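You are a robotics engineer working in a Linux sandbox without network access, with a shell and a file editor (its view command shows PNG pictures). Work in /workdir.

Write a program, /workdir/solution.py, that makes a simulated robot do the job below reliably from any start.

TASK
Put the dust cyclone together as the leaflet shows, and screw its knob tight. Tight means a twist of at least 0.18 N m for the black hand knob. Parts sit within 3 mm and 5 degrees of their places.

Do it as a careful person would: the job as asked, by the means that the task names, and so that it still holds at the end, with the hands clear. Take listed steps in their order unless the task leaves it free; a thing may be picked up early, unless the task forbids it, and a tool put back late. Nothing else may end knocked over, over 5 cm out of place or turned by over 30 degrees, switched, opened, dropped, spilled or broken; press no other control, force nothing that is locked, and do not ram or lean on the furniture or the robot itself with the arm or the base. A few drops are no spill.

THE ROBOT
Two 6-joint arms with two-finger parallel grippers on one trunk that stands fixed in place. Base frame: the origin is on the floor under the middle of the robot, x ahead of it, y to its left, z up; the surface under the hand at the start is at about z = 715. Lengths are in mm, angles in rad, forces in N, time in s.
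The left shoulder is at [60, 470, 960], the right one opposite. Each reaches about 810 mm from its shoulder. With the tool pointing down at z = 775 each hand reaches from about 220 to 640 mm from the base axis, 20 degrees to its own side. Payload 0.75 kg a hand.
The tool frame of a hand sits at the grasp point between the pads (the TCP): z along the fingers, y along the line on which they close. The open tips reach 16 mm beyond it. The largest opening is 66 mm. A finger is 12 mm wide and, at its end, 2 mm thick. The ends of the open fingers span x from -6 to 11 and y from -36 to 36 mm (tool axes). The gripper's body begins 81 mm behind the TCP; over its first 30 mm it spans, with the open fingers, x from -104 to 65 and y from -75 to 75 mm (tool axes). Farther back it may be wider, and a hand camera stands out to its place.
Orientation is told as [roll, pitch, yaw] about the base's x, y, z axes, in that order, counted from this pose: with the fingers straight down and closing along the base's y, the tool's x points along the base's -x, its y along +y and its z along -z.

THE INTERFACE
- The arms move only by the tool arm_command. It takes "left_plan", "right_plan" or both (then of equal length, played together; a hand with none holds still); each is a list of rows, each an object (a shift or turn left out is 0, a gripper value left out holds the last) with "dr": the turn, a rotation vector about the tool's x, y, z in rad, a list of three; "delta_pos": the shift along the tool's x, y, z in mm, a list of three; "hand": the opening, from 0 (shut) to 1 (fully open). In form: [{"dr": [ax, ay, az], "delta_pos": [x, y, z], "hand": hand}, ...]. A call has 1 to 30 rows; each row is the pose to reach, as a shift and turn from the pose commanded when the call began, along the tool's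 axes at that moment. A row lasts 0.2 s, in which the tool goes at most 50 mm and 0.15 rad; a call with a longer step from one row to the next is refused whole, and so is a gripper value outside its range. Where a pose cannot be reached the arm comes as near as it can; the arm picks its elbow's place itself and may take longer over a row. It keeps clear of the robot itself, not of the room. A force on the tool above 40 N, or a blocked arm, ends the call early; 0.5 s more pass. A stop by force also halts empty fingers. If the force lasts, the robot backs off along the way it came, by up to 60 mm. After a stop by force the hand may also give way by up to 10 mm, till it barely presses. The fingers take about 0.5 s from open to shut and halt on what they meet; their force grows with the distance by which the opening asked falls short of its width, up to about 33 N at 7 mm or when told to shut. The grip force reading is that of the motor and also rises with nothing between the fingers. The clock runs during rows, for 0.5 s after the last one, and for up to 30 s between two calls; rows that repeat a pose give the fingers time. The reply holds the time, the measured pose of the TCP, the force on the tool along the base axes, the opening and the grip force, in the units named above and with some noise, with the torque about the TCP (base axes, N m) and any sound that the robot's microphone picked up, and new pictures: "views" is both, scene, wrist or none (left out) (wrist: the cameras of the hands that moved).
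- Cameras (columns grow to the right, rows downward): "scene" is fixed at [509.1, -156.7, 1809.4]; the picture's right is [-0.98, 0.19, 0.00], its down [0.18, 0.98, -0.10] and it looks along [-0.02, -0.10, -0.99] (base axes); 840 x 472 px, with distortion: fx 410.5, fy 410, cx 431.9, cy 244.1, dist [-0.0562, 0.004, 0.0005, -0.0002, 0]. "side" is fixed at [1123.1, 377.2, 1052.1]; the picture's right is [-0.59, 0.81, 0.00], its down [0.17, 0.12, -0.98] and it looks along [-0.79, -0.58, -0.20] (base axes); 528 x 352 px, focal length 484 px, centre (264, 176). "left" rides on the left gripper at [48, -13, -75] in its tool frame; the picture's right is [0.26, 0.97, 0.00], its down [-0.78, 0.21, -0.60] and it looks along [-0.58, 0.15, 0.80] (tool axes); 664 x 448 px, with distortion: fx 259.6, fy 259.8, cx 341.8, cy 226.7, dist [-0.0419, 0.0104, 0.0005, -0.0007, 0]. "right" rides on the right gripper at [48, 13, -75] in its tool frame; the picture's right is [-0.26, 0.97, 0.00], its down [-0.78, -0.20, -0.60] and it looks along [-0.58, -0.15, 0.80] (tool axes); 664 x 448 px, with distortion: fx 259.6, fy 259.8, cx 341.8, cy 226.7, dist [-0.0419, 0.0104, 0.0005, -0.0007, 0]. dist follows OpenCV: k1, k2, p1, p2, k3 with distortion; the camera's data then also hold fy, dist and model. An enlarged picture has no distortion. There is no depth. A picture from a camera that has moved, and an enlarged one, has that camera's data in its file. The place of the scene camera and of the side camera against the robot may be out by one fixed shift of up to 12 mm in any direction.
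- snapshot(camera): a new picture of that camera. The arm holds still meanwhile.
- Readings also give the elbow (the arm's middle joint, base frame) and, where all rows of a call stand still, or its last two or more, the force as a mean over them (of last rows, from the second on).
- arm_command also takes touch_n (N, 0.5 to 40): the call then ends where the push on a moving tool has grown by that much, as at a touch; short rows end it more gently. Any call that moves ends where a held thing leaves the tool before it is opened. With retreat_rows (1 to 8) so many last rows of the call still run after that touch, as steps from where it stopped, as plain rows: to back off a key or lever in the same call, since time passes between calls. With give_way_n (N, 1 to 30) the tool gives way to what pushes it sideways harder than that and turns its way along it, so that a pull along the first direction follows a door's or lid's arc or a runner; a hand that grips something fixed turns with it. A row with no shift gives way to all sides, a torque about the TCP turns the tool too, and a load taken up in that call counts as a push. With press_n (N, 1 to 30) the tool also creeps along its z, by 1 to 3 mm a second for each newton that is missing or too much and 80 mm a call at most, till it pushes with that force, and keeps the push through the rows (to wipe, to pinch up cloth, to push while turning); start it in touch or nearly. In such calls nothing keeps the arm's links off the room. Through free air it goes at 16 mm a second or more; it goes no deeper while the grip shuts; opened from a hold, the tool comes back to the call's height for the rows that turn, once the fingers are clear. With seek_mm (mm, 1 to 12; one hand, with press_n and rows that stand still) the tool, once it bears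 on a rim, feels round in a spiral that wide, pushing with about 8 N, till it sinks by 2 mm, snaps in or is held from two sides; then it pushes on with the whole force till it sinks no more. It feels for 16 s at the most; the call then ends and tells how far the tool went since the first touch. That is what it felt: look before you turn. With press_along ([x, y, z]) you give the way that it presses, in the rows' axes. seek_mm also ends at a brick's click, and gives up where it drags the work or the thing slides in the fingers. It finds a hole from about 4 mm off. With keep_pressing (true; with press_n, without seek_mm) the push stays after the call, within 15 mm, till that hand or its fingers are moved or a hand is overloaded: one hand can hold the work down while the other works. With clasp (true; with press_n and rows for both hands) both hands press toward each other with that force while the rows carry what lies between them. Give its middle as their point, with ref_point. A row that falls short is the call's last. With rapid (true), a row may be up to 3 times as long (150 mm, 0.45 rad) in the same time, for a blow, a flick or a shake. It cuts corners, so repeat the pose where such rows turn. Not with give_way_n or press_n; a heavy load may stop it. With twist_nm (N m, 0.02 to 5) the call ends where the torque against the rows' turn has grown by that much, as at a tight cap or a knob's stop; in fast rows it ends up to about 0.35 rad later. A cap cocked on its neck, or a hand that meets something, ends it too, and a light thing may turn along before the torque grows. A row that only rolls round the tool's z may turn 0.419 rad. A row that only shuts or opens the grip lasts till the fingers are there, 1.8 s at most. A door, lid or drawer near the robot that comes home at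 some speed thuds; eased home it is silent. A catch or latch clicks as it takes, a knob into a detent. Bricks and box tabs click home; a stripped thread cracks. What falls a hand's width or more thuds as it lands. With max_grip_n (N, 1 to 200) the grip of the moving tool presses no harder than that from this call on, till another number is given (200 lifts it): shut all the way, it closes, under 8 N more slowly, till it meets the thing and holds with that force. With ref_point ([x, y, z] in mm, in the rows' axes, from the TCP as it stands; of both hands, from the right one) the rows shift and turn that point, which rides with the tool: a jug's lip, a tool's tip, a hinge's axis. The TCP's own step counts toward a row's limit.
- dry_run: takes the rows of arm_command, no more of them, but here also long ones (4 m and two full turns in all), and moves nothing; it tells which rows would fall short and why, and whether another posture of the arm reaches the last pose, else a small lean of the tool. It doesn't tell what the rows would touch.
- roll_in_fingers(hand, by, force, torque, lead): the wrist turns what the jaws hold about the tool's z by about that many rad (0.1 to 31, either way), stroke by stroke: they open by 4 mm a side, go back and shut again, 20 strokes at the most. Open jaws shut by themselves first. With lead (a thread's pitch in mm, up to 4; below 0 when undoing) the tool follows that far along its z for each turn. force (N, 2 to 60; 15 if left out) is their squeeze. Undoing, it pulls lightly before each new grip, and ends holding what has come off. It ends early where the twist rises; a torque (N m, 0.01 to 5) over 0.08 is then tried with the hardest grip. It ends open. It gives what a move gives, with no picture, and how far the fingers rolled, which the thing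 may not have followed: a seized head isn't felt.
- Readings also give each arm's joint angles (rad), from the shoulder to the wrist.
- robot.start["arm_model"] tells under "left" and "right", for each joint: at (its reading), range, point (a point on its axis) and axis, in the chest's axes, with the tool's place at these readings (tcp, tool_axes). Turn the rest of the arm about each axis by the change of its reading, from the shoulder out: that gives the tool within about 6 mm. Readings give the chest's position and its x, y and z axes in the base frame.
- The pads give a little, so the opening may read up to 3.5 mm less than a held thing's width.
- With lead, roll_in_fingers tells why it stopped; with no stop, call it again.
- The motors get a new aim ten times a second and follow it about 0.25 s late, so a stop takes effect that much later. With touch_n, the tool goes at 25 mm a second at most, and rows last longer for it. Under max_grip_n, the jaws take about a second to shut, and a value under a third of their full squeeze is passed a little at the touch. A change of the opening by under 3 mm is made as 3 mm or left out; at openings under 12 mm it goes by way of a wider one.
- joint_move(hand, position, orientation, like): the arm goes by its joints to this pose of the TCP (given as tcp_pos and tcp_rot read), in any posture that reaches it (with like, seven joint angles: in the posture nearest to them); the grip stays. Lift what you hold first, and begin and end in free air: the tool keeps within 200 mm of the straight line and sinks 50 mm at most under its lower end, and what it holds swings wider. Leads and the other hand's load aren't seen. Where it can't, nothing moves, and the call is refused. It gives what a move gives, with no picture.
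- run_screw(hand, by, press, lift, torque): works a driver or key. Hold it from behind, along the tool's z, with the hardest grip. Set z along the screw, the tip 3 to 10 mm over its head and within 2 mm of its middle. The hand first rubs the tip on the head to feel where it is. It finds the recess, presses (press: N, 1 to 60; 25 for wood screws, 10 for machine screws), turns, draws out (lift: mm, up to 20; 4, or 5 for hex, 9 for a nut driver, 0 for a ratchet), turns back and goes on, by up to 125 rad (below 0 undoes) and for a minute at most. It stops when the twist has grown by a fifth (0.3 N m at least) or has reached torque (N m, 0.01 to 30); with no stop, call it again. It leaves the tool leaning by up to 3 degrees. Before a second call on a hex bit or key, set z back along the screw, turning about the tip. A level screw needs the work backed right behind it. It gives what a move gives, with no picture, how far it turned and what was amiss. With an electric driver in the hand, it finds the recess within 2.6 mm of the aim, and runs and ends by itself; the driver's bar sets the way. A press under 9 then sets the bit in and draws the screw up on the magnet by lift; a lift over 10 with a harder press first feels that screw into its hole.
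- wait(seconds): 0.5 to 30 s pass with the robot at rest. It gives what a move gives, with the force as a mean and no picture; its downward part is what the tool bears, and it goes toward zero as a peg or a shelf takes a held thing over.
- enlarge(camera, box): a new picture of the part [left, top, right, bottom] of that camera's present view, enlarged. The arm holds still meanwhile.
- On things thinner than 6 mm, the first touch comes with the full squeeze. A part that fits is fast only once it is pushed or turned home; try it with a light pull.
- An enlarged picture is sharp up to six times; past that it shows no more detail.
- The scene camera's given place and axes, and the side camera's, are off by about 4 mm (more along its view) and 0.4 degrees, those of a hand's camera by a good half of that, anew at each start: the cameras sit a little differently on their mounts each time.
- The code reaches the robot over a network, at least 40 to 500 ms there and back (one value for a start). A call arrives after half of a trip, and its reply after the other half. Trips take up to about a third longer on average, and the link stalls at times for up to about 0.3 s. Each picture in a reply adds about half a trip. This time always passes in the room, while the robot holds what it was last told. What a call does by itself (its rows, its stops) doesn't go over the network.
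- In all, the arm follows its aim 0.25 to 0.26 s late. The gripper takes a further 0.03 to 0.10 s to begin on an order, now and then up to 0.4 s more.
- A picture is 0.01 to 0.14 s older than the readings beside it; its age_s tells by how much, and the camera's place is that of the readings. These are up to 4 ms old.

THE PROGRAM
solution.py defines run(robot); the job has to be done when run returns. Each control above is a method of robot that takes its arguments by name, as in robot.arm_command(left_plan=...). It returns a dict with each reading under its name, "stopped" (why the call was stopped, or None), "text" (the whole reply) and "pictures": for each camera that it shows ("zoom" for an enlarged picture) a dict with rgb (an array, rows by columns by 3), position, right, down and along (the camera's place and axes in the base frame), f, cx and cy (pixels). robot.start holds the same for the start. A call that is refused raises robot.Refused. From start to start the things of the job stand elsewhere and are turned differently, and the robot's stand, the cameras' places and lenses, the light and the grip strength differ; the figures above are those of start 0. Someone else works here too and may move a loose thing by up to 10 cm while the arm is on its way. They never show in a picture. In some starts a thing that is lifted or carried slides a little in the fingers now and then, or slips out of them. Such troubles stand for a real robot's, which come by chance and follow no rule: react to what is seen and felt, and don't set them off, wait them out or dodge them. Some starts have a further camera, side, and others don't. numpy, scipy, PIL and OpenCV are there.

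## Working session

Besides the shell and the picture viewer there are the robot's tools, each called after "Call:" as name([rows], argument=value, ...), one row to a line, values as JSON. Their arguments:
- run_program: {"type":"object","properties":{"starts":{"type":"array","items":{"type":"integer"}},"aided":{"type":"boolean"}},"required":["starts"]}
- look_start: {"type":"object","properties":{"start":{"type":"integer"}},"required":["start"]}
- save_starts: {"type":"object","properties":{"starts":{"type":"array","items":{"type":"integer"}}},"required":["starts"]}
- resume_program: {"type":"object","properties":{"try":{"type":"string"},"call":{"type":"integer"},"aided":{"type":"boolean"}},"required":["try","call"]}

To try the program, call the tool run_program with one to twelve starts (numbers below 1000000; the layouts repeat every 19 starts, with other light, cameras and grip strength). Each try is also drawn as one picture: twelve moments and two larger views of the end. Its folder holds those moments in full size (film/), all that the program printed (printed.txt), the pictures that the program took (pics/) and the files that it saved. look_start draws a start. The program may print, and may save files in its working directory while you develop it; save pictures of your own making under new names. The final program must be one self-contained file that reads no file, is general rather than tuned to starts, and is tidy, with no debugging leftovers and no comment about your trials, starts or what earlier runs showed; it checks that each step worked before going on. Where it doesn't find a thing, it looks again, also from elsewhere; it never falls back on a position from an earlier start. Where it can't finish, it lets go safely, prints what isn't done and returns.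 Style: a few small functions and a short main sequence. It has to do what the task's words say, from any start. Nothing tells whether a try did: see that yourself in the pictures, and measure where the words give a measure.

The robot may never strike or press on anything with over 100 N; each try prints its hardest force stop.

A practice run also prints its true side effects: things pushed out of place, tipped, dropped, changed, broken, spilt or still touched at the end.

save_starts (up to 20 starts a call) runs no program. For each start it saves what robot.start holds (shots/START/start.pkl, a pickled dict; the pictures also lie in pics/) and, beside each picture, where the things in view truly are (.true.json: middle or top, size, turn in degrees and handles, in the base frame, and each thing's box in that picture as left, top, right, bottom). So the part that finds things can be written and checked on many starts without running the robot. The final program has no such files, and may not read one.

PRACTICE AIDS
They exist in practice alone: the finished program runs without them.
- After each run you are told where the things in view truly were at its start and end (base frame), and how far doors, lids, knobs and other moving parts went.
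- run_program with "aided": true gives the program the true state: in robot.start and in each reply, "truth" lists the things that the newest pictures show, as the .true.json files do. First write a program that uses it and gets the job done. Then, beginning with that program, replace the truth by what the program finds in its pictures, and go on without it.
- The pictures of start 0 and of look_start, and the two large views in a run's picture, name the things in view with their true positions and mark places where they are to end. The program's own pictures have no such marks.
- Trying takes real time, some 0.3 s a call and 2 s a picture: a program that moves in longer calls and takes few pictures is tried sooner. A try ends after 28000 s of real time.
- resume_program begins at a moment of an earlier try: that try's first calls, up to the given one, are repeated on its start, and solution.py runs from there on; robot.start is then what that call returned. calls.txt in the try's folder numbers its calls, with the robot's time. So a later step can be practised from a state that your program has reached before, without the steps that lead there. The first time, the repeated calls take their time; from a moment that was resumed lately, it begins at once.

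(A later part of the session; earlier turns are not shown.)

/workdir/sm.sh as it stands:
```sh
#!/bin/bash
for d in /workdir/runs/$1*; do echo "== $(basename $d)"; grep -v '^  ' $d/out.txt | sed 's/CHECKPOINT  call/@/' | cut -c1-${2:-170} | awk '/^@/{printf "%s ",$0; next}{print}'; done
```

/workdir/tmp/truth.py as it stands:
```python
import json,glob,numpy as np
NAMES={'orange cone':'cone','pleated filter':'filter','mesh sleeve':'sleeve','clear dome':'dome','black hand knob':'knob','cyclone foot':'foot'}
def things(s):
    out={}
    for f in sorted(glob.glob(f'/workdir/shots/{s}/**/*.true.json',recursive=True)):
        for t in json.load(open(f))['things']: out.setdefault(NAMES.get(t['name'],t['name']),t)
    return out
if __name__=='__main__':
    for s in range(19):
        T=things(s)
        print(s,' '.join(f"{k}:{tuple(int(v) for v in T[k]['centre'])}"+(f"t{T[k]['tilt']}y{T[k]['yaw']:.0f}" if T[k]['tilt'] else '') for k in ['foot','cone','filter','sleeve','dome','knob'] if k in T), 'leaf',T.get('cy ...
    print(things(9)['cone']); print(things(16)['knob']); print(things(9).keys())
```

Call:
run_program(starts=[0,2,3,4,7,8,12,17], aided=true)

```text
start 0: the program ran to its end; ended at 245 s after 150 calls; force stops 0; side effects: none; picture: runs/036_start0/film.png
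truly, at the start (base frame, mm): orange cone middle [433.0, -69.0, 749.0], turned 72.0 degrees; pleated filter middle [345.0, 125.0, 753.0], turned -142.0 degrees; mesh sleeve middle [317.0, -124.0, 753.0], turned 132.0 degrees; clear dome middle [415.0, -175.0, 774.0], turned -90.0 degrees; black hand knob middle [485.0, 173.0, 737.0], turned 76.0 degrees; cyclone foot middle [404.0, 30.0, 797.0], turned -90.0 degrees; grey job board middle [385.0, 30.0, 729.0], turned -90.0 degrees; cyclone leaflet middle [372.0, -509.0, 848.0], turned -90.0 degrees; hand vacuum cord middle [576.0, -275.0, 721.0]
truly, at the end (base frame, mm): orange cone middle [394.0, -109.0, 750.0], turned -96.0 degrees; pleated filter middle [345.0, 125.0, 753.0], turned -142.0 degrees; mesh sleeve middle [317.0, -124.0, 753.0], turned 132.0 degrees; clear dome middle [415.0, -175.0, 774.0], turned -90.0 degrees; black hand knob middle [485.0, 173.0, 737.0], turned 76.0 degrees; cyclone foot middle [403.0, 30.0, 797.0], turned -90.0 degrees; grey job board middle [385.0, 30.0, 729.0], turned -90.0 degrees; black hand vacuum plug middle [595.0, 0.0, 734.0], turned -25.0 degrees; hand vacuum cord middle [576.0, -275.0, 721.0]
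truly, parts that move: dust cup release button slides from 0 (shut) to 3 (open) mm: -0 at the start, -0 to -0 on the way, -0 at the end; hand vacuum switch turns from -11 (shut) to 11 (open) degrees: -11 at the start, -11 to -11 on the way, -11 at the end; fan rotor turns from 0 (shut) to 360 (open) degrees: -0 at the start, -0 to -0 on the way, -0 at the end; fan speed knob turns from 0 (shut) to 100 (open) degrees: 0 at the start, 0 to 0 on the way, 0 at the end
Failure('too many attempts')

start 2: the program ran to its end; ended at 1008 s after 687 calls; force stops 1, the hardest at 44 N; side effects: none; picture: runs/036_start2/film.png
truly, at the start (base frame, mm): orange cone middle [397.0, 164.0, 749.0], turned -156.0 degrees; pleated filter middle [478.0, 213.0, 753.0], turned -97.0 degrees; mesh sleeve middle [313.0, -250.0, 753.0], turned 154.0 degrees; clear dome middle [419.0, -202.0, 774.0], turned 100.0 degrees; black hand knob middle [436.0, 72.0, 737.0], turned 14.0 degrees; cyclone foot middle [404.0, -20.0, 797.0], turned -90.0 degrees; grey job board middle [385.0, -20.0, 729.0], turned -90.0 degrees; black hand vacuum plug middle [595.0, -50.0, 734.0], turned -25.0 degrees; hand vacuum cord middle [576.0, -325.0, 721.0]
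truly, at the end (base frame, mm): orange cone middle [422.0, -19.0, 755.0], turned -35.0 degrees; pleated filter middle [421.0, -19.0, 803.0], turned 175.0 degrees; mesh sleeve middle [421.0, -20.0, 803.0], turned -136.0 degrees; clear dome middle [409.0, -36.0, 827.0], turned 180.0 degrees; black hand knob middle [442.0, 195.0, 744.0], turned 152.0 degrees; cyclone foot middle [402.0, -20.0, 797.0], turned -89.0 degrees; grey job board middle [385.0, -20.0, 729.0], turned -90.0 degrees; black hand vacuum plug middle [595.0, -50.0, 734.0], turned -25.0 degrees; hand vacuum cord middle [576.0, -325.0, 721.0]
truly, parts that move: hand vacuum switch turns from -11 (shut) to 11 (open) degrees: -11 at the start, -11 to -11 on the way, -11 at the end; dust cup release button slides from 0 (shut) to 3 (open) mm: -0 at the start, -0 to -0 on the way, -0 at the end
Failure('not found: foot')

start 3: the program ran to its end; ended at 1597 s after 671 calls; force stops 0; side effects: none; picture: runs/036_start3/film.png
truly, at the start (base frame, mm): orange cone middle [406.0, 91.0, 749.0], turned -7.0 degrees; pleated filter middle [329.0, 164.0, 753.0], turned 50.0 degrees; mesh sleeve middle [267.0, -281.0, 753.0], turned 131.0 degrees; clear dome middle [383.0, -288.0, 774.0], turned 28.0 degrees; black hand knob middle [405.0, -184.0, 737.0], turned -109.0 degrees; cyclone foot middle [354.0, -70.0, 797.0], turned -90.0 degrees; grey job board middle [335.0, -70.0, 729.0], turned -90.0 degrees; hand vacuum switch middle [711.0, -400.0, 864.0], turned to -11.0 degrees (shut -11.0, open 11.0); cyclone leaflet middle [338.0, -596.0, 848.0], turned -89.0 degrees; hand vacuum cord middle [526.0, -375.0, 721.0]; silver hand vacuum middle [634.0, -393.0, 797.0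], turned 85.0 degrees; dust cup release button middle [712.0, -374.0, 826.0], slid to -0.0 (shut 0.0, open 3.0); yellow desk fan middle [698.0, -602.0, 862.0], turned 89.0 degrees; fan rotor middle [714.0, -602.0, 870.0], turned to -0.0 degrees (shut 0.0, open 360.0); black hand vacuum plug middle [545.0, -100.0, 734.0], turned -25.0 degrees; grit crumb middle [627.0, 25.0, 718.0], turned 71.0 degrees
truly, at the end (base frame, mm): orange cone middle [372.0, -76.0, 755.0], turned -15.0 degrees; pleated filter middle [373.0, -75.0, 803.0], turned 130.0 degrees; mesh sleeve middle [369.0, -431.0, 745.0], turned -59.0 degrees; clear dome middle [383.0, -288.0, 774.0], turned 28.0 degrees; black hand knob middle [405.0, -184.0, 737.0], turned -109.0 degrees; cyclone foot middle [353.0, -74.0, 797.0], turned -95.0 degrees; grey job board middle [335.0, -70.0, 729.0], turned -90.0 degrees; black hand vacuum plug middle [545.0, -100.0, 734.0], turned -25.0 degrees; hand vacuum cord middle [526.0, -375.0, 721.0]
truly, parts that move: hand vacuum switch turns from -11 (shut) to 11 (open) degrees: -11 at the start, -11 to -11 on the way, -11 at the end; dust cup release button slides from 0 (shut) to 3 (open) mm: -0 at the start, -0 to -0 on the way, -0 at the end; fan rotor turns from 0 (shut) to 360 (open) degrees: -0 at the start, -0 to -0 on the way, -0 at the end
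Failure('too many attempts')

start 4: the program ran to its end; ended at 789 s after 461 calls; force stops 0; side effects: none; picture: runs/036_start4/film.png
truly, at the start (base frame, mm): orange cone middle [320.0, 13.0, 749.0], turned 103.0 degrees; pleated filter middle [477.0, 121.0, 753.0], turned -40.0 degrees; mesh sleeve middle [333.0, -217.0, 753.0], turned 71.0 degrees; clear dome middle [368.0, -337.0, 774.0], turned -174.0 degrees; black hand knob middle [437.0, 24.0, 737.0], turned -105.0 degrees; cyclone foot middle [404.0, -120.0, 797.0], turned -90.0 degrees; grey job board middle [385.0, -120.0, 729.0], turned -90.0 degrees; grit crumb by the sockets middle [636.0, 44.0, 717.0], turned 55.0 degrees; black hand vacuum plug middle [595.0, -150.0, 734.0], turned -25.0 degrees; hand vacuum cord middle [576.0, -425.0, 721.0]; steel parts dish middle [700.0, 125.0, 723.0], turned 94.0 degrees
truly, at the end (base frame, mm): orange cone middle [421.0, -122.0, 755.0], turned 91.0 degrees; pleated filter middle [421.0, -122.0, 803.0], turned -113.0 degrees; mesh sleeve middle [421.0, -122.0, 803.0], turned 65.0 degrees; clear dome middle [422.0, -121.0, 808.0], turned 179.0 degrees; black hand knob middle [422.0, -122.0, 873.0], turned -80.0 degrees; cyclone leaflet middle [396.0, -638.0, 848.0], turned -91.0 degrees; hand vacuum cord middle [576.0, -425.0, 721.0]; cyclone foot middle [402.0, -121.0, 797.0], turned -92.0 degrees; hand vacuum switch middle [761.0, -450.0, 864.0], turned to -11.0 degrees (shut -11.0, open 11.0); grey job board middle [385.0, -120.0, 729.0], turned -90.0 degrees; silver hand vacuum middle [684.0, -443.0, 797.0], turned 85.0 degrees
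truly, parts that move: dust cup release button slides from 0 (shut) to 3 (open) mm: -0 at the start, -0 to -0 on the way, -0 at the end; hand vacuum switch turns from -11 (shut) to 11 (open) degrees: -11 at the start, -11 to -11 on the way, -11 at the end

start 7: the program ran to its end; ended at 797 s after 474 calls; force stops 0; side effects: none; picture: runs/036_start7/film.png
truly, at the start (base frame, mm): orange cone middle [307.0, 172.0, 749.0], turned -109.0 degrees; pleated filter middle [319.0, 258.0, 753.0], turned 178.0 degrees; mesh sleeve middle [261.0, -158.0, 753.0], turned -162.0 degrees; clear dome middle [407.0, -99.0, 774.0], turned 172.0 degrees; black hand knob middle [411.0, 172.0, 737.0], turned 158.0 degrees; cyclone foot middle [354.0, 30.0, 797.0], turned -90.0 degrees; grey job board middle [335.0, 30.0, 729.0], turned -90.0 degrees; black hand vacuum plug middle [545.0, 0.0, 734.0], turned -25.0 degrees; hand vacuum cord middle [526.0, -275.0, 721.0]; grit crumb middle [626.0, 111.0, 718.0], turned -130.0 degrees; grit crumb middle [651.0, 82.0, 717.0], turned 18.0 degrees; grit crumb by the sockets middle [582.0, 285.0, 718.0], turned -58.0 degrees; grit crumb by the sockets middle [589.0, 223.0, 718.0], turned 22.0 degrees; silver hand vacuum middle [634.0, -293.0, 797.0], turned 85.0 degrees
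truly, at the end (base frame, mm): orange cone middle [373.0, 31.0, 755.0], turned 171.0 degrees; pleated filter middle [373.0, 31.0, 803.0], turned 12.0 degrees; mesh sleeve middle [372.0, 31.0, 803.0], turned 4.0 degrees; clear dome middle [374.0, 31.0, 808.0], turned -134.0 degrees; black hand knob middle [345.0, 180.0, 737.0], turned 67.0 degrees; cyclone leaflet middle [338.0, -483.0, 848.0], turned -87.0 degrees; cyclone foot middle [353.0, 30.0, 797.0], turned -90.0 degrees; grey job board middle [335.0, 30.0, 729.0], turned -90.0 degrees; yellow desk fan middle [698.0, -502.0, 862.0], turned 89.0 degrees; hand vacuum cord middle [526.0, -275.0, 721.0]; hand vacuum switch middle [711.0, -300.0, 864.0], turned to -11.0 degrees (shut -11.0, open 11.0); grit crumb by the sockets middle [589.0, 223.0, 718.0], turned 22.0 degrees; black hand vacuum plug middle [545.0, 0.0, 734.0], turned -25.0 degrees; fan speed knob middle [770.0, -444.0, 975.0], turned to 0.0 degrees (shut 0.0, open 100.0); fan rotor middle [714.0, -502.0, 870.0], turned to -0.0 degrees (shut 0.0, open 360.0); grit crumb by the sockets middle [582.0, 285.0, 718.0], turned -58.0 degrees
truly, parts that move: hand vacuum switch turns from -11 (shut) to 11 (open) degrees: -11 at the start, -11 to -11 on the way, -11 at the end; dust cup release button slides from 0 (shut) to 3 (open) mm: -0 at the start, -0 to -0 on the way, -0 at the end; fan speed knob turns from 0 (shut) to 100 (open) degrees: 0 at the start, 0 to 0 on the way, 0 at the end; fan rotor turns from 0 (shut) to 360 (open) degrees: -0 at the start, -0 to -0 on the way, -0 at the end
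Failure('too many attempts')

start 8: the program ran to its end; ended at 959 s after 577 calls; force stops 0; side effects: none; picture: runs/036_start8/film.png
truly, at the start (base frame, mm): orange cone middle [274.0, 93.0, 749.0], turned 38.0 degrees; pleated filter middle [398.0, -6.0, 753.0], turned -76.0 degrees; mesh sleeve middle [400.0, -229.0, 753.0], turned 77.0 degrees; clear dome middle [315.0, -342.0, 774.0], turned -99.0 degrees; black hand knob middle [429.0, 133.0, 737.0], turned 167.0 degrees; cyclone foot middle [354.0, -120.0, 797.0], turned -90.0 degrees; grey job board middle [335.0, -120.0, 729.0], turned -90.0 degrees; black hand vacuum plug middle [545.0, -150.0, 734.0], turned -25.0 degrees; hand vacuum cord middle [526.0, -425.0, 721.0]
truly, at the end (base frame, mm): orange cone middle [374.0, -120.0, 755.0], turned -93.0 degrees; pleated filter middle [373.0, -120.0, 803.0], turned -91.0 degrees; mesh sleeve middle [374.0, -121.0, 803.0], turned 36.0 degrees; clear dome middle [374.0, -119.0, 808.0], turned -167.0 degrees; black hand knob middle [373.0, -120.0, 873.0], turned 25.0 degrees; hand vacuum cord middle [526.0, -425.0, 721.0]; hand vacuum switch middle [711.0, -450.0, 864.0], turned to -11.0 degrees (shut -11.0, open 11.0); cyclone leaflet middle [339.0, -649.0, 848.0], turned -90.0 degrees; silver hand vacuum middle [634.0, -443.0, 797.0], turned 85.0 degrees; cyclone foot middle [354.0, -120.0, 797.0], turned -90.0 degrees; grey job board middle [335.0, -120.0, 729.0], turned -90.0 degrees; black hand vacuum plug middle [545.0, -150.0, 734.0], turned -25.0 degrees
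truly, parts that move: dust cup release button slides from 0 (shut) to 3 (open) mm: -0 at the start, -0 to -0 on the way, -0 at the end; hand vacuum switch turns from -11 (shut) to 11 (open) degrees: -11 at the start, -11 to -11 on the way, -11 at the end; fan speed knob turns from 0 (shut) to 100 (open) degrees: 0 at the start, 0 to 0 on the way, 0 at the end

start 12: the program ran to its end; ended at 628 s after 327 calls; force stops 0; side effects: none; picture: runs/036_start12/film.png
truly, at the start (base frame, mm): orange cone middle [335.0, 72.0, 749.0], turned -117.0 degrees; pleated filter middle [425.0, 111.0, 753.0], turned -56.0 degrees; mesh sleeve middle [441.0, 28.0, 753.0], turned 16.0 degrees; clear dome middle [453.0, -221.0, 774.0], turned -10.0 degrees; black hand knob middle [323.0, 185.0, 737.0], turned 76.0 degrees; cyclone foot middle [404.0, -70.0, 797.0], turned -90.0 degrees; grey job board middle [385.0, -70.0, 729.0], turned -90.0 degrees; black hand vacuum plug middle [595.0, -100.0, 734.0], turned -25.0 degrees; hand vacuum cord middle [576.0, -375.0, 721.0]; silver hand vacuum middle [684.0, -393.0, 797.0], turned 85.0 degrees
truly, at the end (base frame, mm): orange cone middle [422.0, -70.0, 755.0], turned -129.0 degrees; pleated filter middle [422.0, -70.0, 803.0], turned -5.0 degrees; mesh sleeve middle [537.0, -97.0, 742.0], turned -52.0 degrees; clear dome middle [453.0, -221.0, 774.0], turned -9.0 degrees; black hand knob middle [323.0, 185.0, 737.0], turned 76.0 degrees; cyclone foot middle [402.0, -70.0, 797.0], turned -91.0 degrees; grey job board middle [385.0, -70.0, 729.0], turned -90.0 degrees; black hand vacuum plug middle [596.0, -100.0, 734.0], turned -25.0 degrees; hand vacuum cord middle [576.0, -375.0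, 721.0]
truly, parts that move: dust cup release button slides from 0 (shut) to 3 (open) mm: -0 at the start, -0 to -0 on the way, -0 at the end; hand vacuum switch turns from -11 (shut) to 11 (open) degrees: -11 at the start, -11 to -11 on the way, -11 at the end
Failure('too many attempts')

start 17: the program ran to its end; ended at 1240 s after 490 calls; force stops 0; side effects: cy filter on the floor; picture: runs/036_start17/film.png
truly, at the start (base frame, mm): orange cone middle [410.0, 70.0, 749.0], turned 94.0 degrees; pleated filter middle [335.0, 213.0, 753.0], turned 10.0 degrees; mesh sleeve middle [395.0, -120.0, 753.0], turned 4.0 degrees; clear dome middle [365.0, -225.0, 774.0], turned -90.0 degrees; black hand knob middle [384.0, 135.0, 737.0], turned -119.0 degrees; cyclone foot middle [354.0, -20.0, 797.0], turned -90.0 degrees; grey job board middle [335.0, -20.0, 729.0], turned -90.0 degrees; black hand vacuum plug middle [545.0, -50.0, 734.0], turned -25.0 degrees; hand vacuum cord middle [526.0, -325.0, 721.0]; grit crumb middle [626.0, 61.0, 718.0], turned -130.0 degrees; steel parts dish middle [650.0, 225.0, 723.0], turned 94.0 degrees
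truly, at the end (base frame, mm): orange cone middle [374.0, -23.0, 755.0], turned -166.0 degrees; pleated filter middle [202.0, 2328.0, -257.0], turned 153.0 degrees; mesh sleeve middle [395.0, -120.0, 753.0], turned 4.0 degrees; clear dome middle [365.0, -225.0, 774.0], turned -90.0 degrees; black hand knob middle [384.0, 136.0, 737.0], turned -119.0 degrees; cyclone foot middle [355.0, -22.0, 797.0], turned -92.0 degrees; grey job board middle [335.0, -20.0, 729.0], turned -90.0 degrees; black hand vacuum plug middle [545.0, -50.0, 734.0], turned -25.0 degrees; hand vacuum cord middle [526.0, -325.0, 721.0]
truly, parts that move: dust cup release button slides from 0 (shut) to 3 (open) mm: -0 at the start, -0 to -0 on the way, -0 at the end; fan rotor turns from 0 (shut) to 360 (open) degrees: -0 at the start, -0 to -0 on the way, -0 at the end; hand vacuum switch turns from -11 (shut) to 11 (open) degrees: -11 at the start, -11 to -11 on the way, -11 at the end; fan speed knob turns from 0 (shut) to 100 (open) degrees: 0 at the start, 0 to 0 on the way, 0 at the end
Failure('not found: filter')
```

```bash
cd /workdir; ./sm.sh 036 110 | grep -v -E '^(stroke|end|peck|  File|Traceback)' | sed -E 's/@ [0-9]+ t [0-9.]+ //g' | uniq -c | cut -c5-
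```

```text
  1 == 036_start0
  1 cone right [ 0.2 15.  15. ]
  1 DROP cone from 107 tilt 37
  1 Trying again: dropped.
 13 Trying again: no hand reaches the cone.
  1 job.Failure: too many attempts
  1 == 036_start12
  1 cone right [ 0.4 10.1 10. ]
  1 DROP cone from 126 tilt 29
  1 Trying again: dropped.
  1 cone right [13.7 20.5 10. ]
  1 Trying again: the cone lies otherwise than it seemed.
  1 cone right [ 0. 15. 15.]
  1 filter left [ 0.3 24.9 25. ]
  1 DROP filter from 61 tilt 21
  1 Trying again: dropped.
  1 filter left [ 0.1 24.9 25. ]
  1 sleeve right [ 0.3 14.9 15. ]
  1 DROP sleeve from 75 tilt 37
  1 Trying again: dropped.
 13 Trying again: no hand reaches the sleeve.
  1 job.Failure: too many attempts
  1 == 036_start17
  1 cone left [ 0.2 10.1 10. ]
  1 DROP cone from 116 tilt 15
  1 Trying again: dropped.
  1 cone left [ 73.1  28.6 -57.3]
  1 cone left [ 0.4  9.9 10. ]
  1 Trying again: the left arm was stopped in row 5 (left hand): the held thing left the tool.
  1 cone left [ 5.3  8.7 10. ]
  1 filter left [ 0.1 10.1 10. ]
  1 DROP filter from 83 tilt 24
  1 Trying again: dropped.
  1 filter left [ 98.9  21.8 -57.3]
  1 Trying again: the filter lies otherwise than it seemed.
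  1 filter left [116.1  63.3 -57.3]
  1 Trying again: the filter is no longer where it was.
  1 Traceback (most recent call last):
  1 job.Failure: not found: filter
  1 == 036_start2
  1 cone left [ 0.2 14.9 15. ]
  1 DROP cone from 119 tilt 19
  1 Trying again: dropped.
  1 cone left [179.8  40.2 -57.3]
  1 Trying again: the left arm was stopped in row 3 (left hand): the force on the tool passed its limit at 44 N (t
  1 cone left [179.5  39.6 -57.3]
  1 cone left [ 72.6  28.4 -57.3]
  1 cone left [ 3.2 12.  15. ]
  1 filter left [ 0.2 14.8 15. ]
  1 DROP filter from 55 tilt 38
  1 Trying again: dropped.
  1 filter left [ 0.2 14.9 15. ]
  1 sleeve right [ 0.7 20.6 20. ]
  1 DROP sleeve from 82 tilt 36
  1 Trying again: dropped.
  1 sleeve right [ 0.2 10.  10. ]
  1 dome right [ 0.3 14.7 15. ]
  1 DROP dome from 73 tilt 16
  1 Trying again: dropped.
  1 dome right [ 0.4 14.8 15. ]
  1 knob left [ 0.8 15.4 15. ]
  1 DROP knob from 88 tilt 20
  1 Trying again: dropped.
  1 Trying again: no hand reaches the knob.
  1 knob left [178.7  31.2 -57.3]
  1 knob left [89.4 50.1 40. ]
  1 Trying again: the foot is no longer where it was.
  1 Traceback (most recent call last):
  1 job.Failure: not found: foot
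  1 == 036_start3
  1 cone left [ 0.1 19.9 20. ]
  1 DROP cone from 62 tilt 17
  1 Trying again: dropped.
  1 cone left [72.5 36.3 40. ]
  1 cone right [ 1. 11. 10.]
  1 Trying again: the right arm was stopped in row 6 (right hand): the held thing left the tool.
  1 filter left [ 0.3 20.2 20. ]
  1 DROP filter from 104 tilt 16
  1 Trying again: dropped.
  1 filter left [ 0.5 29.8 30. ]
  1 sleeve right [ 0.8 10.6 10. ]
  1 DROP sleeve from 113 tilt 19
  1 Trying again: dropped.
  1 sleeve left [ 96.3  46.3 -57.3]
  1 Trying again: the sleeve lies otherwise than it seemed.
  1 sleeve left [113.1  53.9 -57.3]
  1 Trying again: the sleeve is no longer where it was.
  1 sleeve left [ 96.3  46.3 -57.3]
  1 Trying again: the sleeve is no longer where it was.
  1 sleeve left [102.4  58.8 -57.3]
  1 Trying again: the sleeve is no longer where it was.
  1 sleeve left [81.6 56.3 30. ]
  1 Trying again: the sleeve is no longer where it was.
  1 Trying again: no hand reaches the sleeve.
  1 sleeve left [ 94.   44.  -57.3]
  1 Trying again: the sleeve is no longer where it was.
  1 Trying again: no hand reaches the sleeve.
  1 sleeve left [ 86.   37.1 -57.3]
  1 Trying again: the sleeve is no longer where it was.
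  1 sleeve left [ 93.7  20.3 -57.3]
  1 Trying again: the sleeve lies otherwise than it seemed.
  1 sleeve left [108.5  52.5 -57.3]
  1 Trying again: the sleeve is no longer where it was.
  2 Trying again: no hand reaches the sleeve.
  1 job.Failure: too many attempts
  1 == 036_start4
  1 cone right [0.5 5.1 5. ]
  1 DROP cone from 119 tilt 29
  1 Trying again: dropped.
  1 cone right [0.1 5.1 5. ]
  1 filter left [ 0.4 39.8 40. ]
  1 DROP filter from 56 tilt 37
  1 Trying again: dropped.
  1 filter left [ 0. 40. 40.]
  1 sleeve right [0.3 0.3 0. ]
  1 DROP sleeve from 72 tilt 31
  1 Trying again: dropped.
  1 sleeve right [0.3 0.3 0. ]
  1 dome right [ 0.4 10.2 10. ]
  1 DROP dome from 47 tilt 16
  1 Trying again: dropped.
  1 dome right [0.4 0.4 0. ]
  1 knob right [ 0.9 19.3 20. ]
  1 DROP knob from 83 tilt 28
  1 Trying again: dropped.
  1 knob left [179.1  40.7 -57.3]
  1 knob left [ 89.4  30.9 -57.3]
  1 knob right [ 0.4 29.7 30. ]
  1 DONE
  1 == 036_start7
  1 cone left [0.1 0.1 0. ]
  1 DROP cone from 135 tilt 40
  1 Trying again: dropped.
  1 cone left [ 72.7  24.3 -57.3]
  1 cone left [0.4 0.4 0. ]
  1 filter left [0.1 0.1 0. ]
  1 DROP filter from 80 tilt 18
  1 Trying again: dropped.
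  1 filter left [ 90.7  30.7 -57.3]
  1 filter left [0.4 0.4 0. ]
  1 Trying again: the filter is no longer where it was.
  1 filter left [0.1 0.1 0. ]
  1 sleeve right [ 0.8 20.4 20. ]
  1 DROP sleeve from 101 tilt 37
  1 Trying again: dropped.
  1 sleeve right [ 0.6 10.3 10. ]
  1 dome right [ 0.4 14.7 15. ]
  1 DROP dome from 58 tilt 24
  1 Trying again: dropped.
  1 dome right [ 0.2 15.  15. ]
  1 knob left [0.2 0.2 0. ]
  1 DROP knob from 74 tilt 28
  1 Trying again: dropped.
 13 Trying again: no hand reaches the knob.
  1 job.Failure: too many attempts
  1 == 036_start8
  1 cone right [ 0.7 15.7 15. ]
  1 Trying again: the cone is no longer where it was.
  1 cone right [15.4  5.8 10. ]
  1 Trying again: the cone lies otherwise than it seemed.
  1 cone right [0.7 5.3 5. ]
  1 DROP cone from 85 tilt 22
  1 Trying again: dropped.
  1 cone left [ 72.7  19.9 -57.3]
  1 cone right [ 0.2 20.1 20. ]
  1 Trying again: the right arm was stopped in row 6 (right hand): the held thing left the tool.
  1 cone right [ 0.2 20.  20. ]
  1 filter right [0.4 5.  5. ]
  1 DROP filter from 71 tilt 33
  1 Trying again: dropped.
  1 filter right [0.1 5.  5. ]
  1 sleeve right [0.3 0.3 0. ]
  1 DROP sleeve from 129 tilt 37
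  1 Trying again: dropped.
  1 sleeve right [0.4 0.4 0. ]
  1 dome right [ 0.3 10.1 10. ]
  1 DROP dome from 132 tilt 22
  1 Trying again: dropped.
  1 dome right [ 0.4 20.1 21.3]
  1 knob left [ 0.5 29.6 30. ]
  1 DROP knob from 118 tilt 30
  1 Trying again: dropped.
  1 knob left [179.1  50.6 -57.3]
  1 knob left [ 92.9  32.9 -57.3]
  1 knob right [ 0.2 19.8 20. ]
  1 DONE
```

```bash
cd /workdir && awk '/^DROP filter/{p=1} p' runs/036_start17/out.txt | head -32 | cut -c1-215; echo ......; awk '/^knob left \[89/{p=1} p' runs/036_start2/out.txt | head -12 | cut -c1-215; grep -B12 -A3 '44 N' runs/036_start2/out.txt | cut -c1-215; echo ......; awk '/^DROP knob/{p=1} p' runs/036_start7/out.txt | head -12 | cut -c1-215
```

```text
DROP filter from 83 tilt 24
Trying again: dropped.
CHECKPOINT  call 223 t 412.5
  move left to [332.4 215.8 912. ] within 15 miss [ 0.8 -1.4 -1.9] calls 1 t 417.8
  move left to [ 326.5  191.1 1025.1] within 30 miss [-0.5  0.   2.4] calls 1 t 422.6
  candidates filter 3 [[537.0, 181.0, 729.0], [399.0, 364.0, 743.0], [537.0, 99.0, 729.0], [529.0, 161.0, 743.0], [537.0, 121.0, 729.0]] 6.9s
  [65] recog filter q=0.29 at [532.2 198.4 751. ] tilt [-31.2 -11.5] moved [-4.8 17.2 21.7] in tool [-242.1   69.9  237.3] 3.5s ('true', [202.0, 2328.0, -257.0], 90)
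  [66] recog filter q=0.39 at [398.9 347.6 752.7] tilt [-57.2   0.7] moved [ -0.3 -16.    9.7] in tool [-72.7 173.4 266.9] 4.3s ('true', [202.0, 2328.0, -257.0], 90)
  [67] recog filter q=0.31 at [544.9 107.  737.7] tilt [-34.2   1.1] moved [8.4 7.9 8.3] in tool [-281.9  -13.1  246.1] 3.5s ('true', [202.0, 2328.0, -257.0], 90)
  [68] recog filter q=0.25 at [527.4 164.1 747.7] tilt [-0.5 57.3] moved [-1.3  3.3  4.8] in tool [-246.7   36.3  242.6] 4.2s ('true', [202.0, 2328.0, -257.0], 90)
  [69] recog filter q=0.36 at [542.  107.8 742.1] tilt [-33.7   1.5] moved [  4.8 -13.3  12.7] in tool [-277.5  -13.3  244.1] 4.4s ('true', [202.0, 2328.0, -257.0], 90)
  move left to [ 390.2  380.  1069.8] within 30 miss [ 0.3  0.  -0.1] calls 1 t 452.5
  move right to [ 325.1 -110.5 1017.8] within 30 miss [ 0.4 -1.  -1.3] calls 1 t 457.9
  candidates filter 3 [[527.0, 87.0, 729.0], [526.0, 114.0, 743.0], [513.0, 76.0, 719.0], [546.0, 67.0, 743.0], [524.0, -27.0, 743.0]] 5.0s
  [70] recog filter q=0.23 at [538.6  99.  722.7] tilt [-18.8 -14.6] moved [11.9 11.9 -6.7] in tool [-333.9  102.3  232. ] 5.4s ('true', [202.0, 2328.0, -257.0], 90)
  [71] recog filter q=0.25 at [529.3 119.7 736. ] tilt [ 21.3 -53.2] moved [ 3.2  5.2 -6.9] in tool [-331.   124.6  219.2] 4.4s ('true', [202.0, 2328.0, -257.0], 90)
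  [72] recog filter q=0.38 at [518.6  83.1 716.5] tilt [0.2 0.2] moved [ 5.6  6.6 -2.9] in tool [-310.1   95.5  243.4] 6.9s ('true', [202.0, 2328.0, -257.0], 90)
  [73] recog filter q=0.29 at [548.8  73.9 744.5] tilt [-37.9  42.8] moved [2.9 7.4 1.6] in tool [-327.7   74.2  211.7] 4.9s ('true', [202.0, 2328.0, -257.0], 90)
  [74] recog filter q=0.25 at [540.6 -34.3 739.3] tilt [ -3.4 -57. ] moved [16.8 -6.9 -3.7] in tool [-277.4  -21.1  227.1] 4.5s ('true', [202.0, 2328.0, -257.0], 90)
  move right to [ 351.7 -130.8 1013.6] within 30 miss [-0.2  1.4 -0.8] calls 1 t 487.8
  candidates filter 3 [[537.0, -27.0, 743.0], [525.0, -97.0, 743.0], [537.0, -78.0, 743.0], [545.0, -50.0, 743.0], [370.0, 258.0, 743.0]] 4.8s
  [75] recog filter q=0.29 at [538.4 -37.5 737.6] tilt [ -0.3 -57.3] moved [  1.1 -10.8  -5.3] in tool [-193.1   38.5  284.1] 6.1s ('true', [202.0, 2328.0, -257.0], 90)
  [76] recog filter q=0.25 at [536.6 -92.6 729.2] tilt [14.  54.2] moved [ 11.2   4.8 -13.7] in tool [-176.3  -13.4  291.9] 3.8s ('true', [202.0, 2328.0, -257.0], 90)
  [77] recog filter q=0.26 at [540.6 -86.7 734.6] tilt [ 0.1 57.3] moved [ 3.4 -8.3 -8.3] in tool [-181.9   -8.5  287.1] 3.7s ('true', [202.0, 2328.0, -257.0], 90)
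  [78] recog filter q=0.25 at [544.3 -40.8 746.1] tilt [ -9.4 -53.9] moved [-0.8  8.7  3.1] in tool [-198.2   35.   276.7] 4.0s ('true', [202.0, 2328.0, -257.0], 90)
  [79] recog filter q=0.48 at [371.5 256.4 746.6] tilt [56.9 -5.2] moved [ 1.1 -1.7  3.6] in tool [-111.2  368.1  273.5] 6.0s ('true', [202.0, 2328.0, -257.0], 90)
  move right to [ 390.2 -380.  1069.8] within 30 miss [-1.9 -0.1 -2.4] calls 1 t 518.5
  move left to [ 323.4   89.6 1025. ] within 30 miss [ 1.6  0.7 -1.6] calls 1 t 524.3
  candidates filter 3 [[532.0, 197.0, 743.0], [534.0, 110.0, 729.0], [534.0, 170.0, 729.0], [530.0, 80.0, 729.0], [534.0, 79.0, 743.0]] 7.4s
  [80] recog filter q=0.39 at [509.1 197.4 755.6] tilt [  4.3 -56.7] moved [-22.7   0.7  12.7] in tool [-167.6  177.9  240.4] 4.3s ('true', [202.0, 2328.0, -257.0], 90)
  [81] recog filter q=0.29 at [547.4 112.3 730.1] tilt [-35.  -13.4] moved [13.   2.6  0.7] in tool [-242.8  118.7  251.4] 3.8s ('true', [202.0, 2328.0, -257.0], 90)
  [82] recog filter q=0.25 at [535.6 176.6 734.1] tilt [-24.5   5.4] moved [1.9 6.4 4.8] in tool [-203.7  171.7  255.1] 6.6s ('true', [202.0, 2328.0, -257.0], 90)
......
knob left [89.4 50.1 40. ]
  move left to [426.7 -14.6 896.6] within 4 miss [ 0.7 -0.9  3.2] calls 1 t 854.6
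  [119] locate stack q=0.14 at [418.5 -32.  720.5] tilt [-0.  0.] moved [ -7.5 -12.9  -6.8] in tool [101.6  -8.8 148.3] 0.4s
  [120] recog stack q=0.14 at [418.2 -26.3 724.6] tilt [0.3 1.2] moved [-7.8 -7.2 -2.8] in tool [103.3  -9.8 141.5] 0.4s
Trying again: the foot is no longer where it was.
CHECKPOINT  call 523 t 854.6
  move left to [428.5 -15.8 912. ] within 15 miss [-0.1  0.8 -4.1] calls 1 t 856.1
  move left to [ 336.3    7.  1003. ] within 30 miss [0.1 0.9 0.3] calls 1 t 864.2
  candidates foot 1 [[334.0, -9.0, 721.0], [486.0, 136.0, 721.0], [485.0, -33.0, 721.0], [432.0, -49.0, 721.0], [374.0, -17.0, 721.0]] 0.7s
  [121] recog stack q=0.14 at [334.6  -7.3 705.9] tilt [ 1.3 -0.4] moved [  1.    1.9 -14.7] in tool [ 52.7 -16.1 293. ] 0.2s
  [122] recog stack q=0.21 at [488.9 136.3 719.7] tilt [0.7 0.6] moved [ 2.7 -0.  -0.9] in tool [-30.  178.5 296.1] 0.3s
  [123] recog stack q=0.20 at [490.9 -36.  714.3] tilt [-0.2  0.7] moved [ 6.3 -3.3 -6.3] in tool [-100.1   22.3  314.8] 0.5s
  fingers (0,) 52.8 27.7 t 132.7
  [33] locate cone q=0.93 at [399.4 163.3 763.4] tilt [ 0.4 -0.3] moved [ 2.2 -0.3 -0.3] in tool [12.7  0.4 48.4] 0.0s ('true', [397.0, 164.0, 786.0], 0)
DROP cone from 119 tilt 19
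Trying again: dropped.
CHECKPOINT  call 89 t 138.3
  move left to [400.6 163.1 912. ] within 15 miss [0.3 0.2 1.2] calls 1 t 140.8
  move left to [ 355.2  174.7 1013.7] within 30 miss [-1.2  0.6  1.9] calls 1 t 145.3
  candidates cone 4 [[435.0, 287.0, 765.0], [422.0, 294.0, 728.0], [450.0, 300.0, 738.0], [422.0, 257.0, 738.0], [438.0, 271.0, 728.0]] 6.4s
  [34] recog cone q=0.80 at [437.2 289.5 757.6] tilt [-0.2  0.1] moved [ 2.6  2.9 -7. ] in tool [-49.1 128.7 259.6] 0.1s ('true', [434.0, 290.0, 737.0], 180)
cone left [179.8  40.2 -57.3]
  move left to [442.  242.8 774.6] within 4 miss [ 2.5 -0.6  4.1] calls 2 t 158.8
  [35] recog cone q=0.80 at [438.2 287.6 757.5] tilt [-0.1  0.5] moved [ 1.  -1.8 -0.1] in tool [22.1 -2.1 45.9] 0.1s ('true', [434.0, 290.0, 737.0], 180)
Trying again: the left arm was stopped in row 3 (left hand): the force on the tool passed its limit at 44 N (the readings are from after the stop).
CHECKPOINT  call 105 t 164.0
  move left to [460.2 267.  912. ] within 15 miss [ 0.3  1.  -3. ] calls 1 t 166.2
cone left [179.5  39.6 -57.3]
......
DROP knob from 74 tilt 28
Trying again: dropped.
CHECKPOINT  call 418 t 669.9
  move left to [413.9 174.5 912. ] within 15 miss [-1.7  0.3 -1. ] calls 1 t 674.8
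  move left to [ 352.8  168.6 1014.1] within 30 miss [0.2 0.6 2.1] calls 1 t 679.9
  candidates knob 5 [[349.0, 181.0, 740.0], [349.0, 182.0, 723.0], [342.0, 170.0, 728.0], [336.0, 185.0, 728.0]] 6.7s
  [103] recog knob q=0.69 at [349.  181.5 737.8] tilt [-1.6  0.2] moved [-0.2  0.8 -2.3] in tool [ 16.2  12.3 277.9] 0.2s ('true', [345.0, 180.0, 737.0], 180)
Trying again: no hand reaches the knob.
CHECKPOINT  call 426 t 679.9
  move left to [ 338.3  172.5 1018.3] within 30 miss [-0.6  0.3  1.4] calls 1 t 688.5
  candidates knob 5 [[349.0, 180.0, 740.0], [343.0, 179.0, 719.0], [366.0, 181.0, 728.0]] 12.0s
  [104] recog knob q=0.65 at [348.8 181.5 740.2] tilt [-1.   1.6] moved [0.1 1.2 0.2] in tool [-39.   12.  277.6] 0.3s ('true', [345.0, 180.0, 737.0], 180)
```

```bash
cd /workdir && awk '/^knob left \[178/{p=1} /^knob left \[89/{exit} p' runs/036_start2/out.txt | cut -c1-215; echo; awk '/^cone left \[179.8/{p=1} /^cone left \[ 72/{exit} p' runs/036_start2/out.txt | cut -c1-215
```

```text
knob left [178.7  31.2 -57.3]
  move left to [485.4  59.  793.5] within 4 miss [-0.5 -1.7  0.6] calls 2 t 789.1
  [114] recog knob q=0.65 at [475.4  20.9 746.5] tilt [ 0.6 -0.8] moved [-3.  -0.6  2.7] in tool [ 8.6  0.3 58.6] 0.2s ('true', [475.0, 22.0, 737.0], 180)
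  move left to [478.7  40.9 767.3] within 2 miss [-0.5 -0.7 -0.4] calls 1 t 792.2
  [115] recog knob q=0.69 at [475.2  20.3 743.8] tilt [ 2.2 -2. ] moved [-0.2 -0.6 -2.7] in tool [ 4.7 -1.  29.6] 0.2s ('true', [475.0, 22.0, 737.0], 180)
  move left to [476.5  27.2 742.1] within 1.5 miss [ 0.9  2.2 -0.1] calls 4 t 796.4
  fingers (0,) 33.0 28.4 t 797.6
  [116] locate knob q=0.69 at [467.1  22.4 776.3] tilt [-0.4 -0.5] moved [-0.5  0.7  1.4] in tool [ 8.  -0.1  1.4] 0.2s ('true', [467.0, 24.0, 769.0], 179)
  move left to [468.6  29.8 942.6] within 15 miss [-3.9 -1.8 -5.8] calls 1 t 802.9
  move left to [444.5 200.1 776.1] within 4 miss [ 1.2 -1.   2.4] calls 2 t 816.7
  [117] locate knob q=0.74 at [448.1 199.8 770.6] tilt [-26.8 -50.7] moved [-0.5 -1.1 -0.2] in tool [7.5 0.1 2.5] 0.2s ('true', [441.0, 195.0, 772.0], 91)
  move left to [444.5 200.1 756.4] within 2 miss [ 1.2 -0.9  1.8] calls 2 t 819.4
CHECKPOINT  call 511 t 823.8
  move left to [444.7 199.3 912. ] within 15 miss [-2.   0.5 -0.5] calls 1 t 827.5
  move left to [ 365.5  196.3 1007.3] within 30 miss [0.7 1.4 2.5] calls 1 t 838.4
  candidates knob 5 [[451.0, 204.0, 737.0], [448.0, 193.0, 724.0], [425.0, -158.0, 729.0], [452.0, 192.0, 741.0], [435.0, 187.0, 729.0]] 6.8s
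  [118] recog knob q=0.73 at [449.9 203.2 741.8] tilt [-27.  -50.5] moved [-1.5 -0.3  5. ] in tool [-43.1  13.8 277.7] 0.3s ('true', [442.0, 195.0, 744.0], 90)

cone left [179.8  40.2 -57.3]
  move left to [442.  242.8 774.6] within 4 miss [ 2.5 -0.6  4.1] calls 2 t 158.8
  [35] recog cone q=0.80 at [438.2 287.6 757.5] tilt [-0.1  0.5] moved [ 1.  -1.8 -0.1] in tool [22.1 -2.1 45.9] 0.1s ('true', [434.0, 290.0, 737.0], 180)
Trying again: the left arm was stopped in row 3 (left hand): the force on the tool passed its limit at 44 N (the readings are from after the stop).
CHECKPOINT  call 105 t 164.0
  move left to [460.2 267.  912. ] within 15 miss [ 0.3  1.  -3. ] calls 1 t 166.2
cone left [179.5  39.6 -57.3]
  move left to [451.5 332.4 774.9] within 4 miss [-1.6 -1.  -0.1] calls 2 t 178.7
  [36] recog cone q=0.80 at [438.6 291.  757.3] tilt [-0.1 -0.1] moved [ 0.4  3.4 -0.2] in tool [20.5 -0.8 40.2] 0.1s ('true', [434.0, 290.0, 737.0], 180)
  move left to [445.6 314.9 748.3] within 2 miss [ 0.6  0.4 -0.1] calls 2 t 182.2
  [37] recog cone q=0.79 at [438.3 290.8 756.8] tilt [ 0.  -0.1] moved [-0.2 -0.2 -0.5] in tool [24.6 -0.2  9.7] 0.1s ('true', [434.0, 290.0, 737.0], 180)
  move left to [440.7 298.7 727.9] within 1.5 miss [0.9 1.  0. ] calls 1 t 183.8
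  fingers (0,) 52.5 27.8 t 185.4
  [38] locate cone q=0.71 at [439.6 290.4 794.2] tilt [-0.1 -0.6] moved [ 2.2 -0.4  0. ] in tool [ 25.5  -0.1 -16.6] 0.1s ('true', [438.0, 291.0, 775.0], 180)
  move left to [442.2 298.9 966. ] within 15 miss [-2.7  0.4 -0.6] calls 1 t 190.6
  move left to [327.1 197.5 787.2] within 4 miss [-1.9  2.2  0.5] calls 1 t 201.1
  [39] locate cone q=0.72 at [350.2 211.6 774.8] tilt [-49.5 -28.1] moved [-0.2 -0.2 -0.2] in tool [ 25.5  -0.  -16.2] 0.1s ('true', [329.0, 203.0, 778.0], 83)
  move left to [327.1 197.5 768.2] within 2 miss [-0.  -0.2 -0.7] calls 3 t 204.5
CHECKPOINT  call 130 t 209.7
  move left to [325.7 198.8 912. ] within 15 miss [-0.3  0.3 -0.3] calls 1 t 211.4
  move left to [ 340.3  197.3 1018. ] within 30 miss [-1.8 -0.4  0.8] calls 1 t 220.5
  candidates cone 4 [[357.0, 209.0, 738.0], [321.0, 211.0, 728.0], [336.0, 181.0, 738.0], [393.0, 340.0, 738.0], [546.0, 252.0, 738.0]] 4.9s
  [40] recog cone q=0.93 at [353.1 215.3 743. ] tilt [-47.5 -27. ] moved [-3.4  6.4  4.5] in tool [-37.9  22.7 275.6] 1.9s ('true', [332.0, 205.0, 750.0], 73)
```

View /workdir/runs/036_start2/film.png

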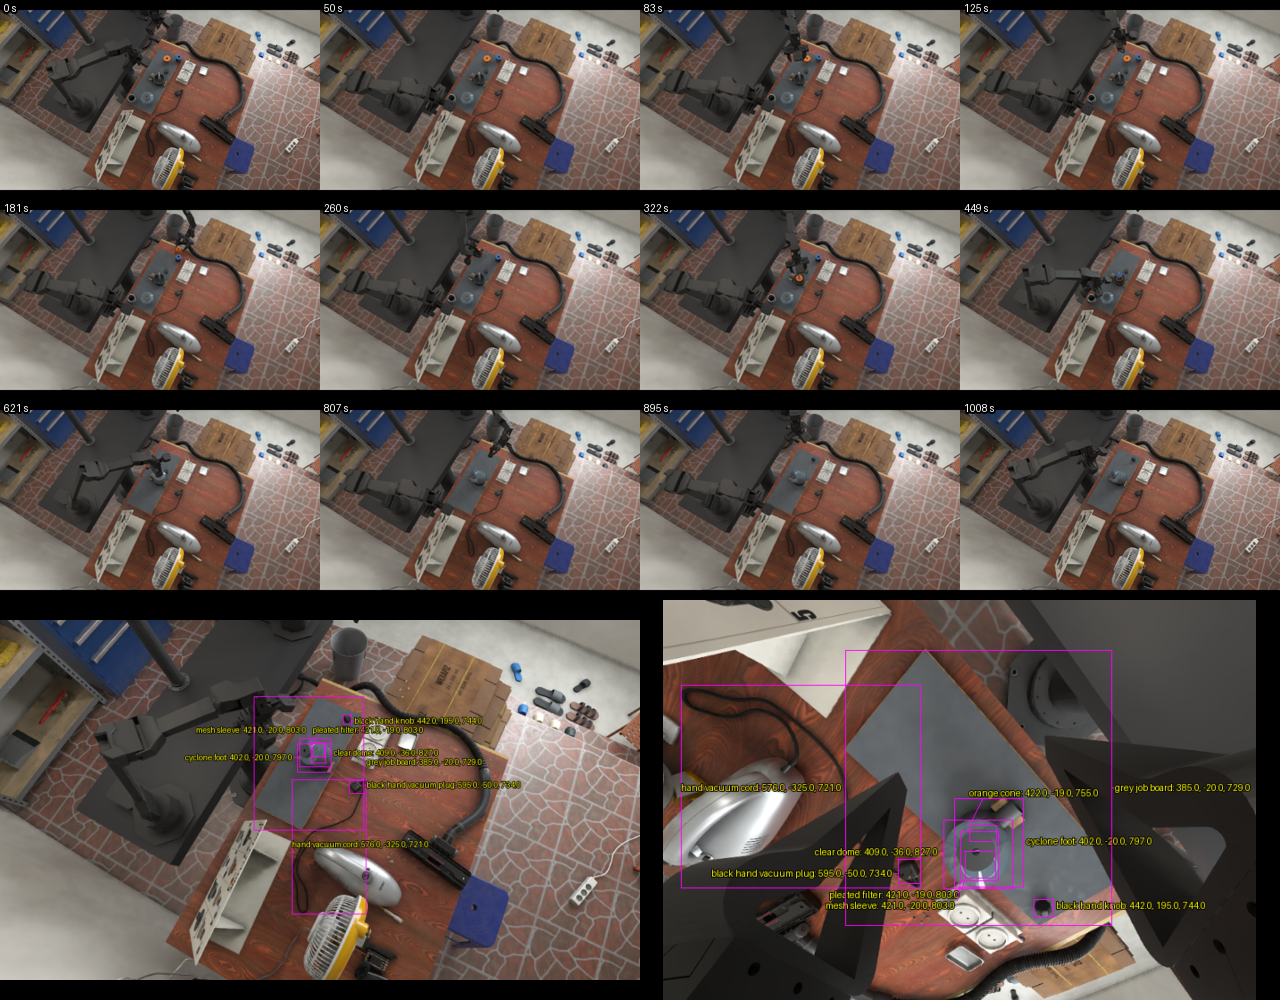

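```bash
cd /workdir && python3 - <<'E'
import sys; sys.path.insert(0,'tmp')
from truth import things
import numpy as np, collections
D=collections.defaultdict(list)
for s in range(19):
    T=things(s); f=np.add(T['foot']['centre'],[19.5,0,0])*[1,1,0]
    for k,t in T.items():
        if k in('cone','filter','sleeve','dome','knob','foot') or 'crumb' in k: continue
        D[k].append((*(np.array(t['centre'])-f),*t.get('size',[0,0,0]),t.get('yaw',0)))
for k,v in D.items():
    v=np.array(v); print(f'{k:32s} n={len(v):2d} centre',np.median(v[:,:3],0).round(),'+-',np.ptp(v[:,:3],axis=0).round()/2,'size',np.median(v[:,3:6],0).round(),'yaw',np.median(v[:,6]))
E
ls runs/036_start12/ | head -30; grep -E 'recog sleeve' runs/036_start12/out.txt | tail -3 | cut -c1-200
```

```text
grey job board                   n=19 centre [-38.   0. 729.] +- [0. 0. 0.] size [540. 210.  28.] yaw -90.0
cyclone leaflet                  n= 5 centre [ -36. -517.  848.] +- [17.5 19.5  0. ] size [420. 193. 265.] yaw -91.0
hand vacuum cord                 n=16 centre [ 152. -305.  721.] +- [0. 0. 0.] size [0. 0. 0.] yaw 0.0
black hand vacuum plug           n=18 centre [172. -30. 734.] +- [0. 0. 0.] size [36. 38. 39.] yaw -25.0
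steel parts dish                 n= 6 centre [276. 245. 723.] +- [0. 0. 0.] size [85. 65. 16.] yaw 94.0
hand vacuum switch               n= 4 centre [ 338. -330.  864.] +- [0. 0. 0.] size [0. 0. 0.] yaw 0.0
silver hand vacuum               n= 6 centre [ 260. -323.  797.] +- [0. 0. 0.] size [125. 164. 215.] yaw 85.0
dust cup release button          n= 4 centre [ 338. -304.  826.] +- [0. 0. 0.] size [0. 0. 0.] yaw 0.0
yellow desk fan                  n= 1 centre [ 324. -532.  862.] +- [0. 0. 0.] size [280. 295. 132.] yaw 89.0
fan rotor                        n= 1 centre [ 340. -532.  870.] +- [0. 0. 0.] size [0. 0. 0.] yaw 0.0
calls.txt
cp_0.pkl
cp_104.pkl
cp_143.pkl
cp_145.pkl
cp_168.pkl
cp_213.pkl
cp_216.pkl
cp_241.pkl
cp_257.pkl
cp_265.pkl
cp_270.pkl
cp_275.pkl
cp_283.pkl
cp_288.pkl
cp_292.pkl
cp_297.pkl
cp_302.pkl
cp_310.pkl
cp_314.pkl
cp_319.pkl
cp_63.pkl
cp_83.pkl
film
film.png
log.pkl
o001.jpg
o002.jpg
o003.jpg
o004.jpg
  [88] recog sleeve q=0.37 at [ 529.3 -112.5  725.7] tilt [15.1 39. ] moved [ 0.3 -4.1 -6.3] in tool [-56.1 -53.8 301.8] 2.6s ('true', [537.0, -97.0, 742.0], 90)
  [89] recog sleeve q=0.21 at [530.3 -88.1 716.7] tilt [-1.1 -0.1] moved [ 3.5  1.6 -3.9] in tool [-59.3 -30.  312.4] 0.1s ('true', [537.0, -97.0, 742.0], 90)
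  [90] recog sleeve q=0.34 at [555.7  48.7 732.7] tilt [  0.2 -57.3] moved [ 11.5   7.2 -14.9] in tool [-114.6   98.6  313.3] 2.6s ('true', [537.0, -97.0, 742.0], 90)
```

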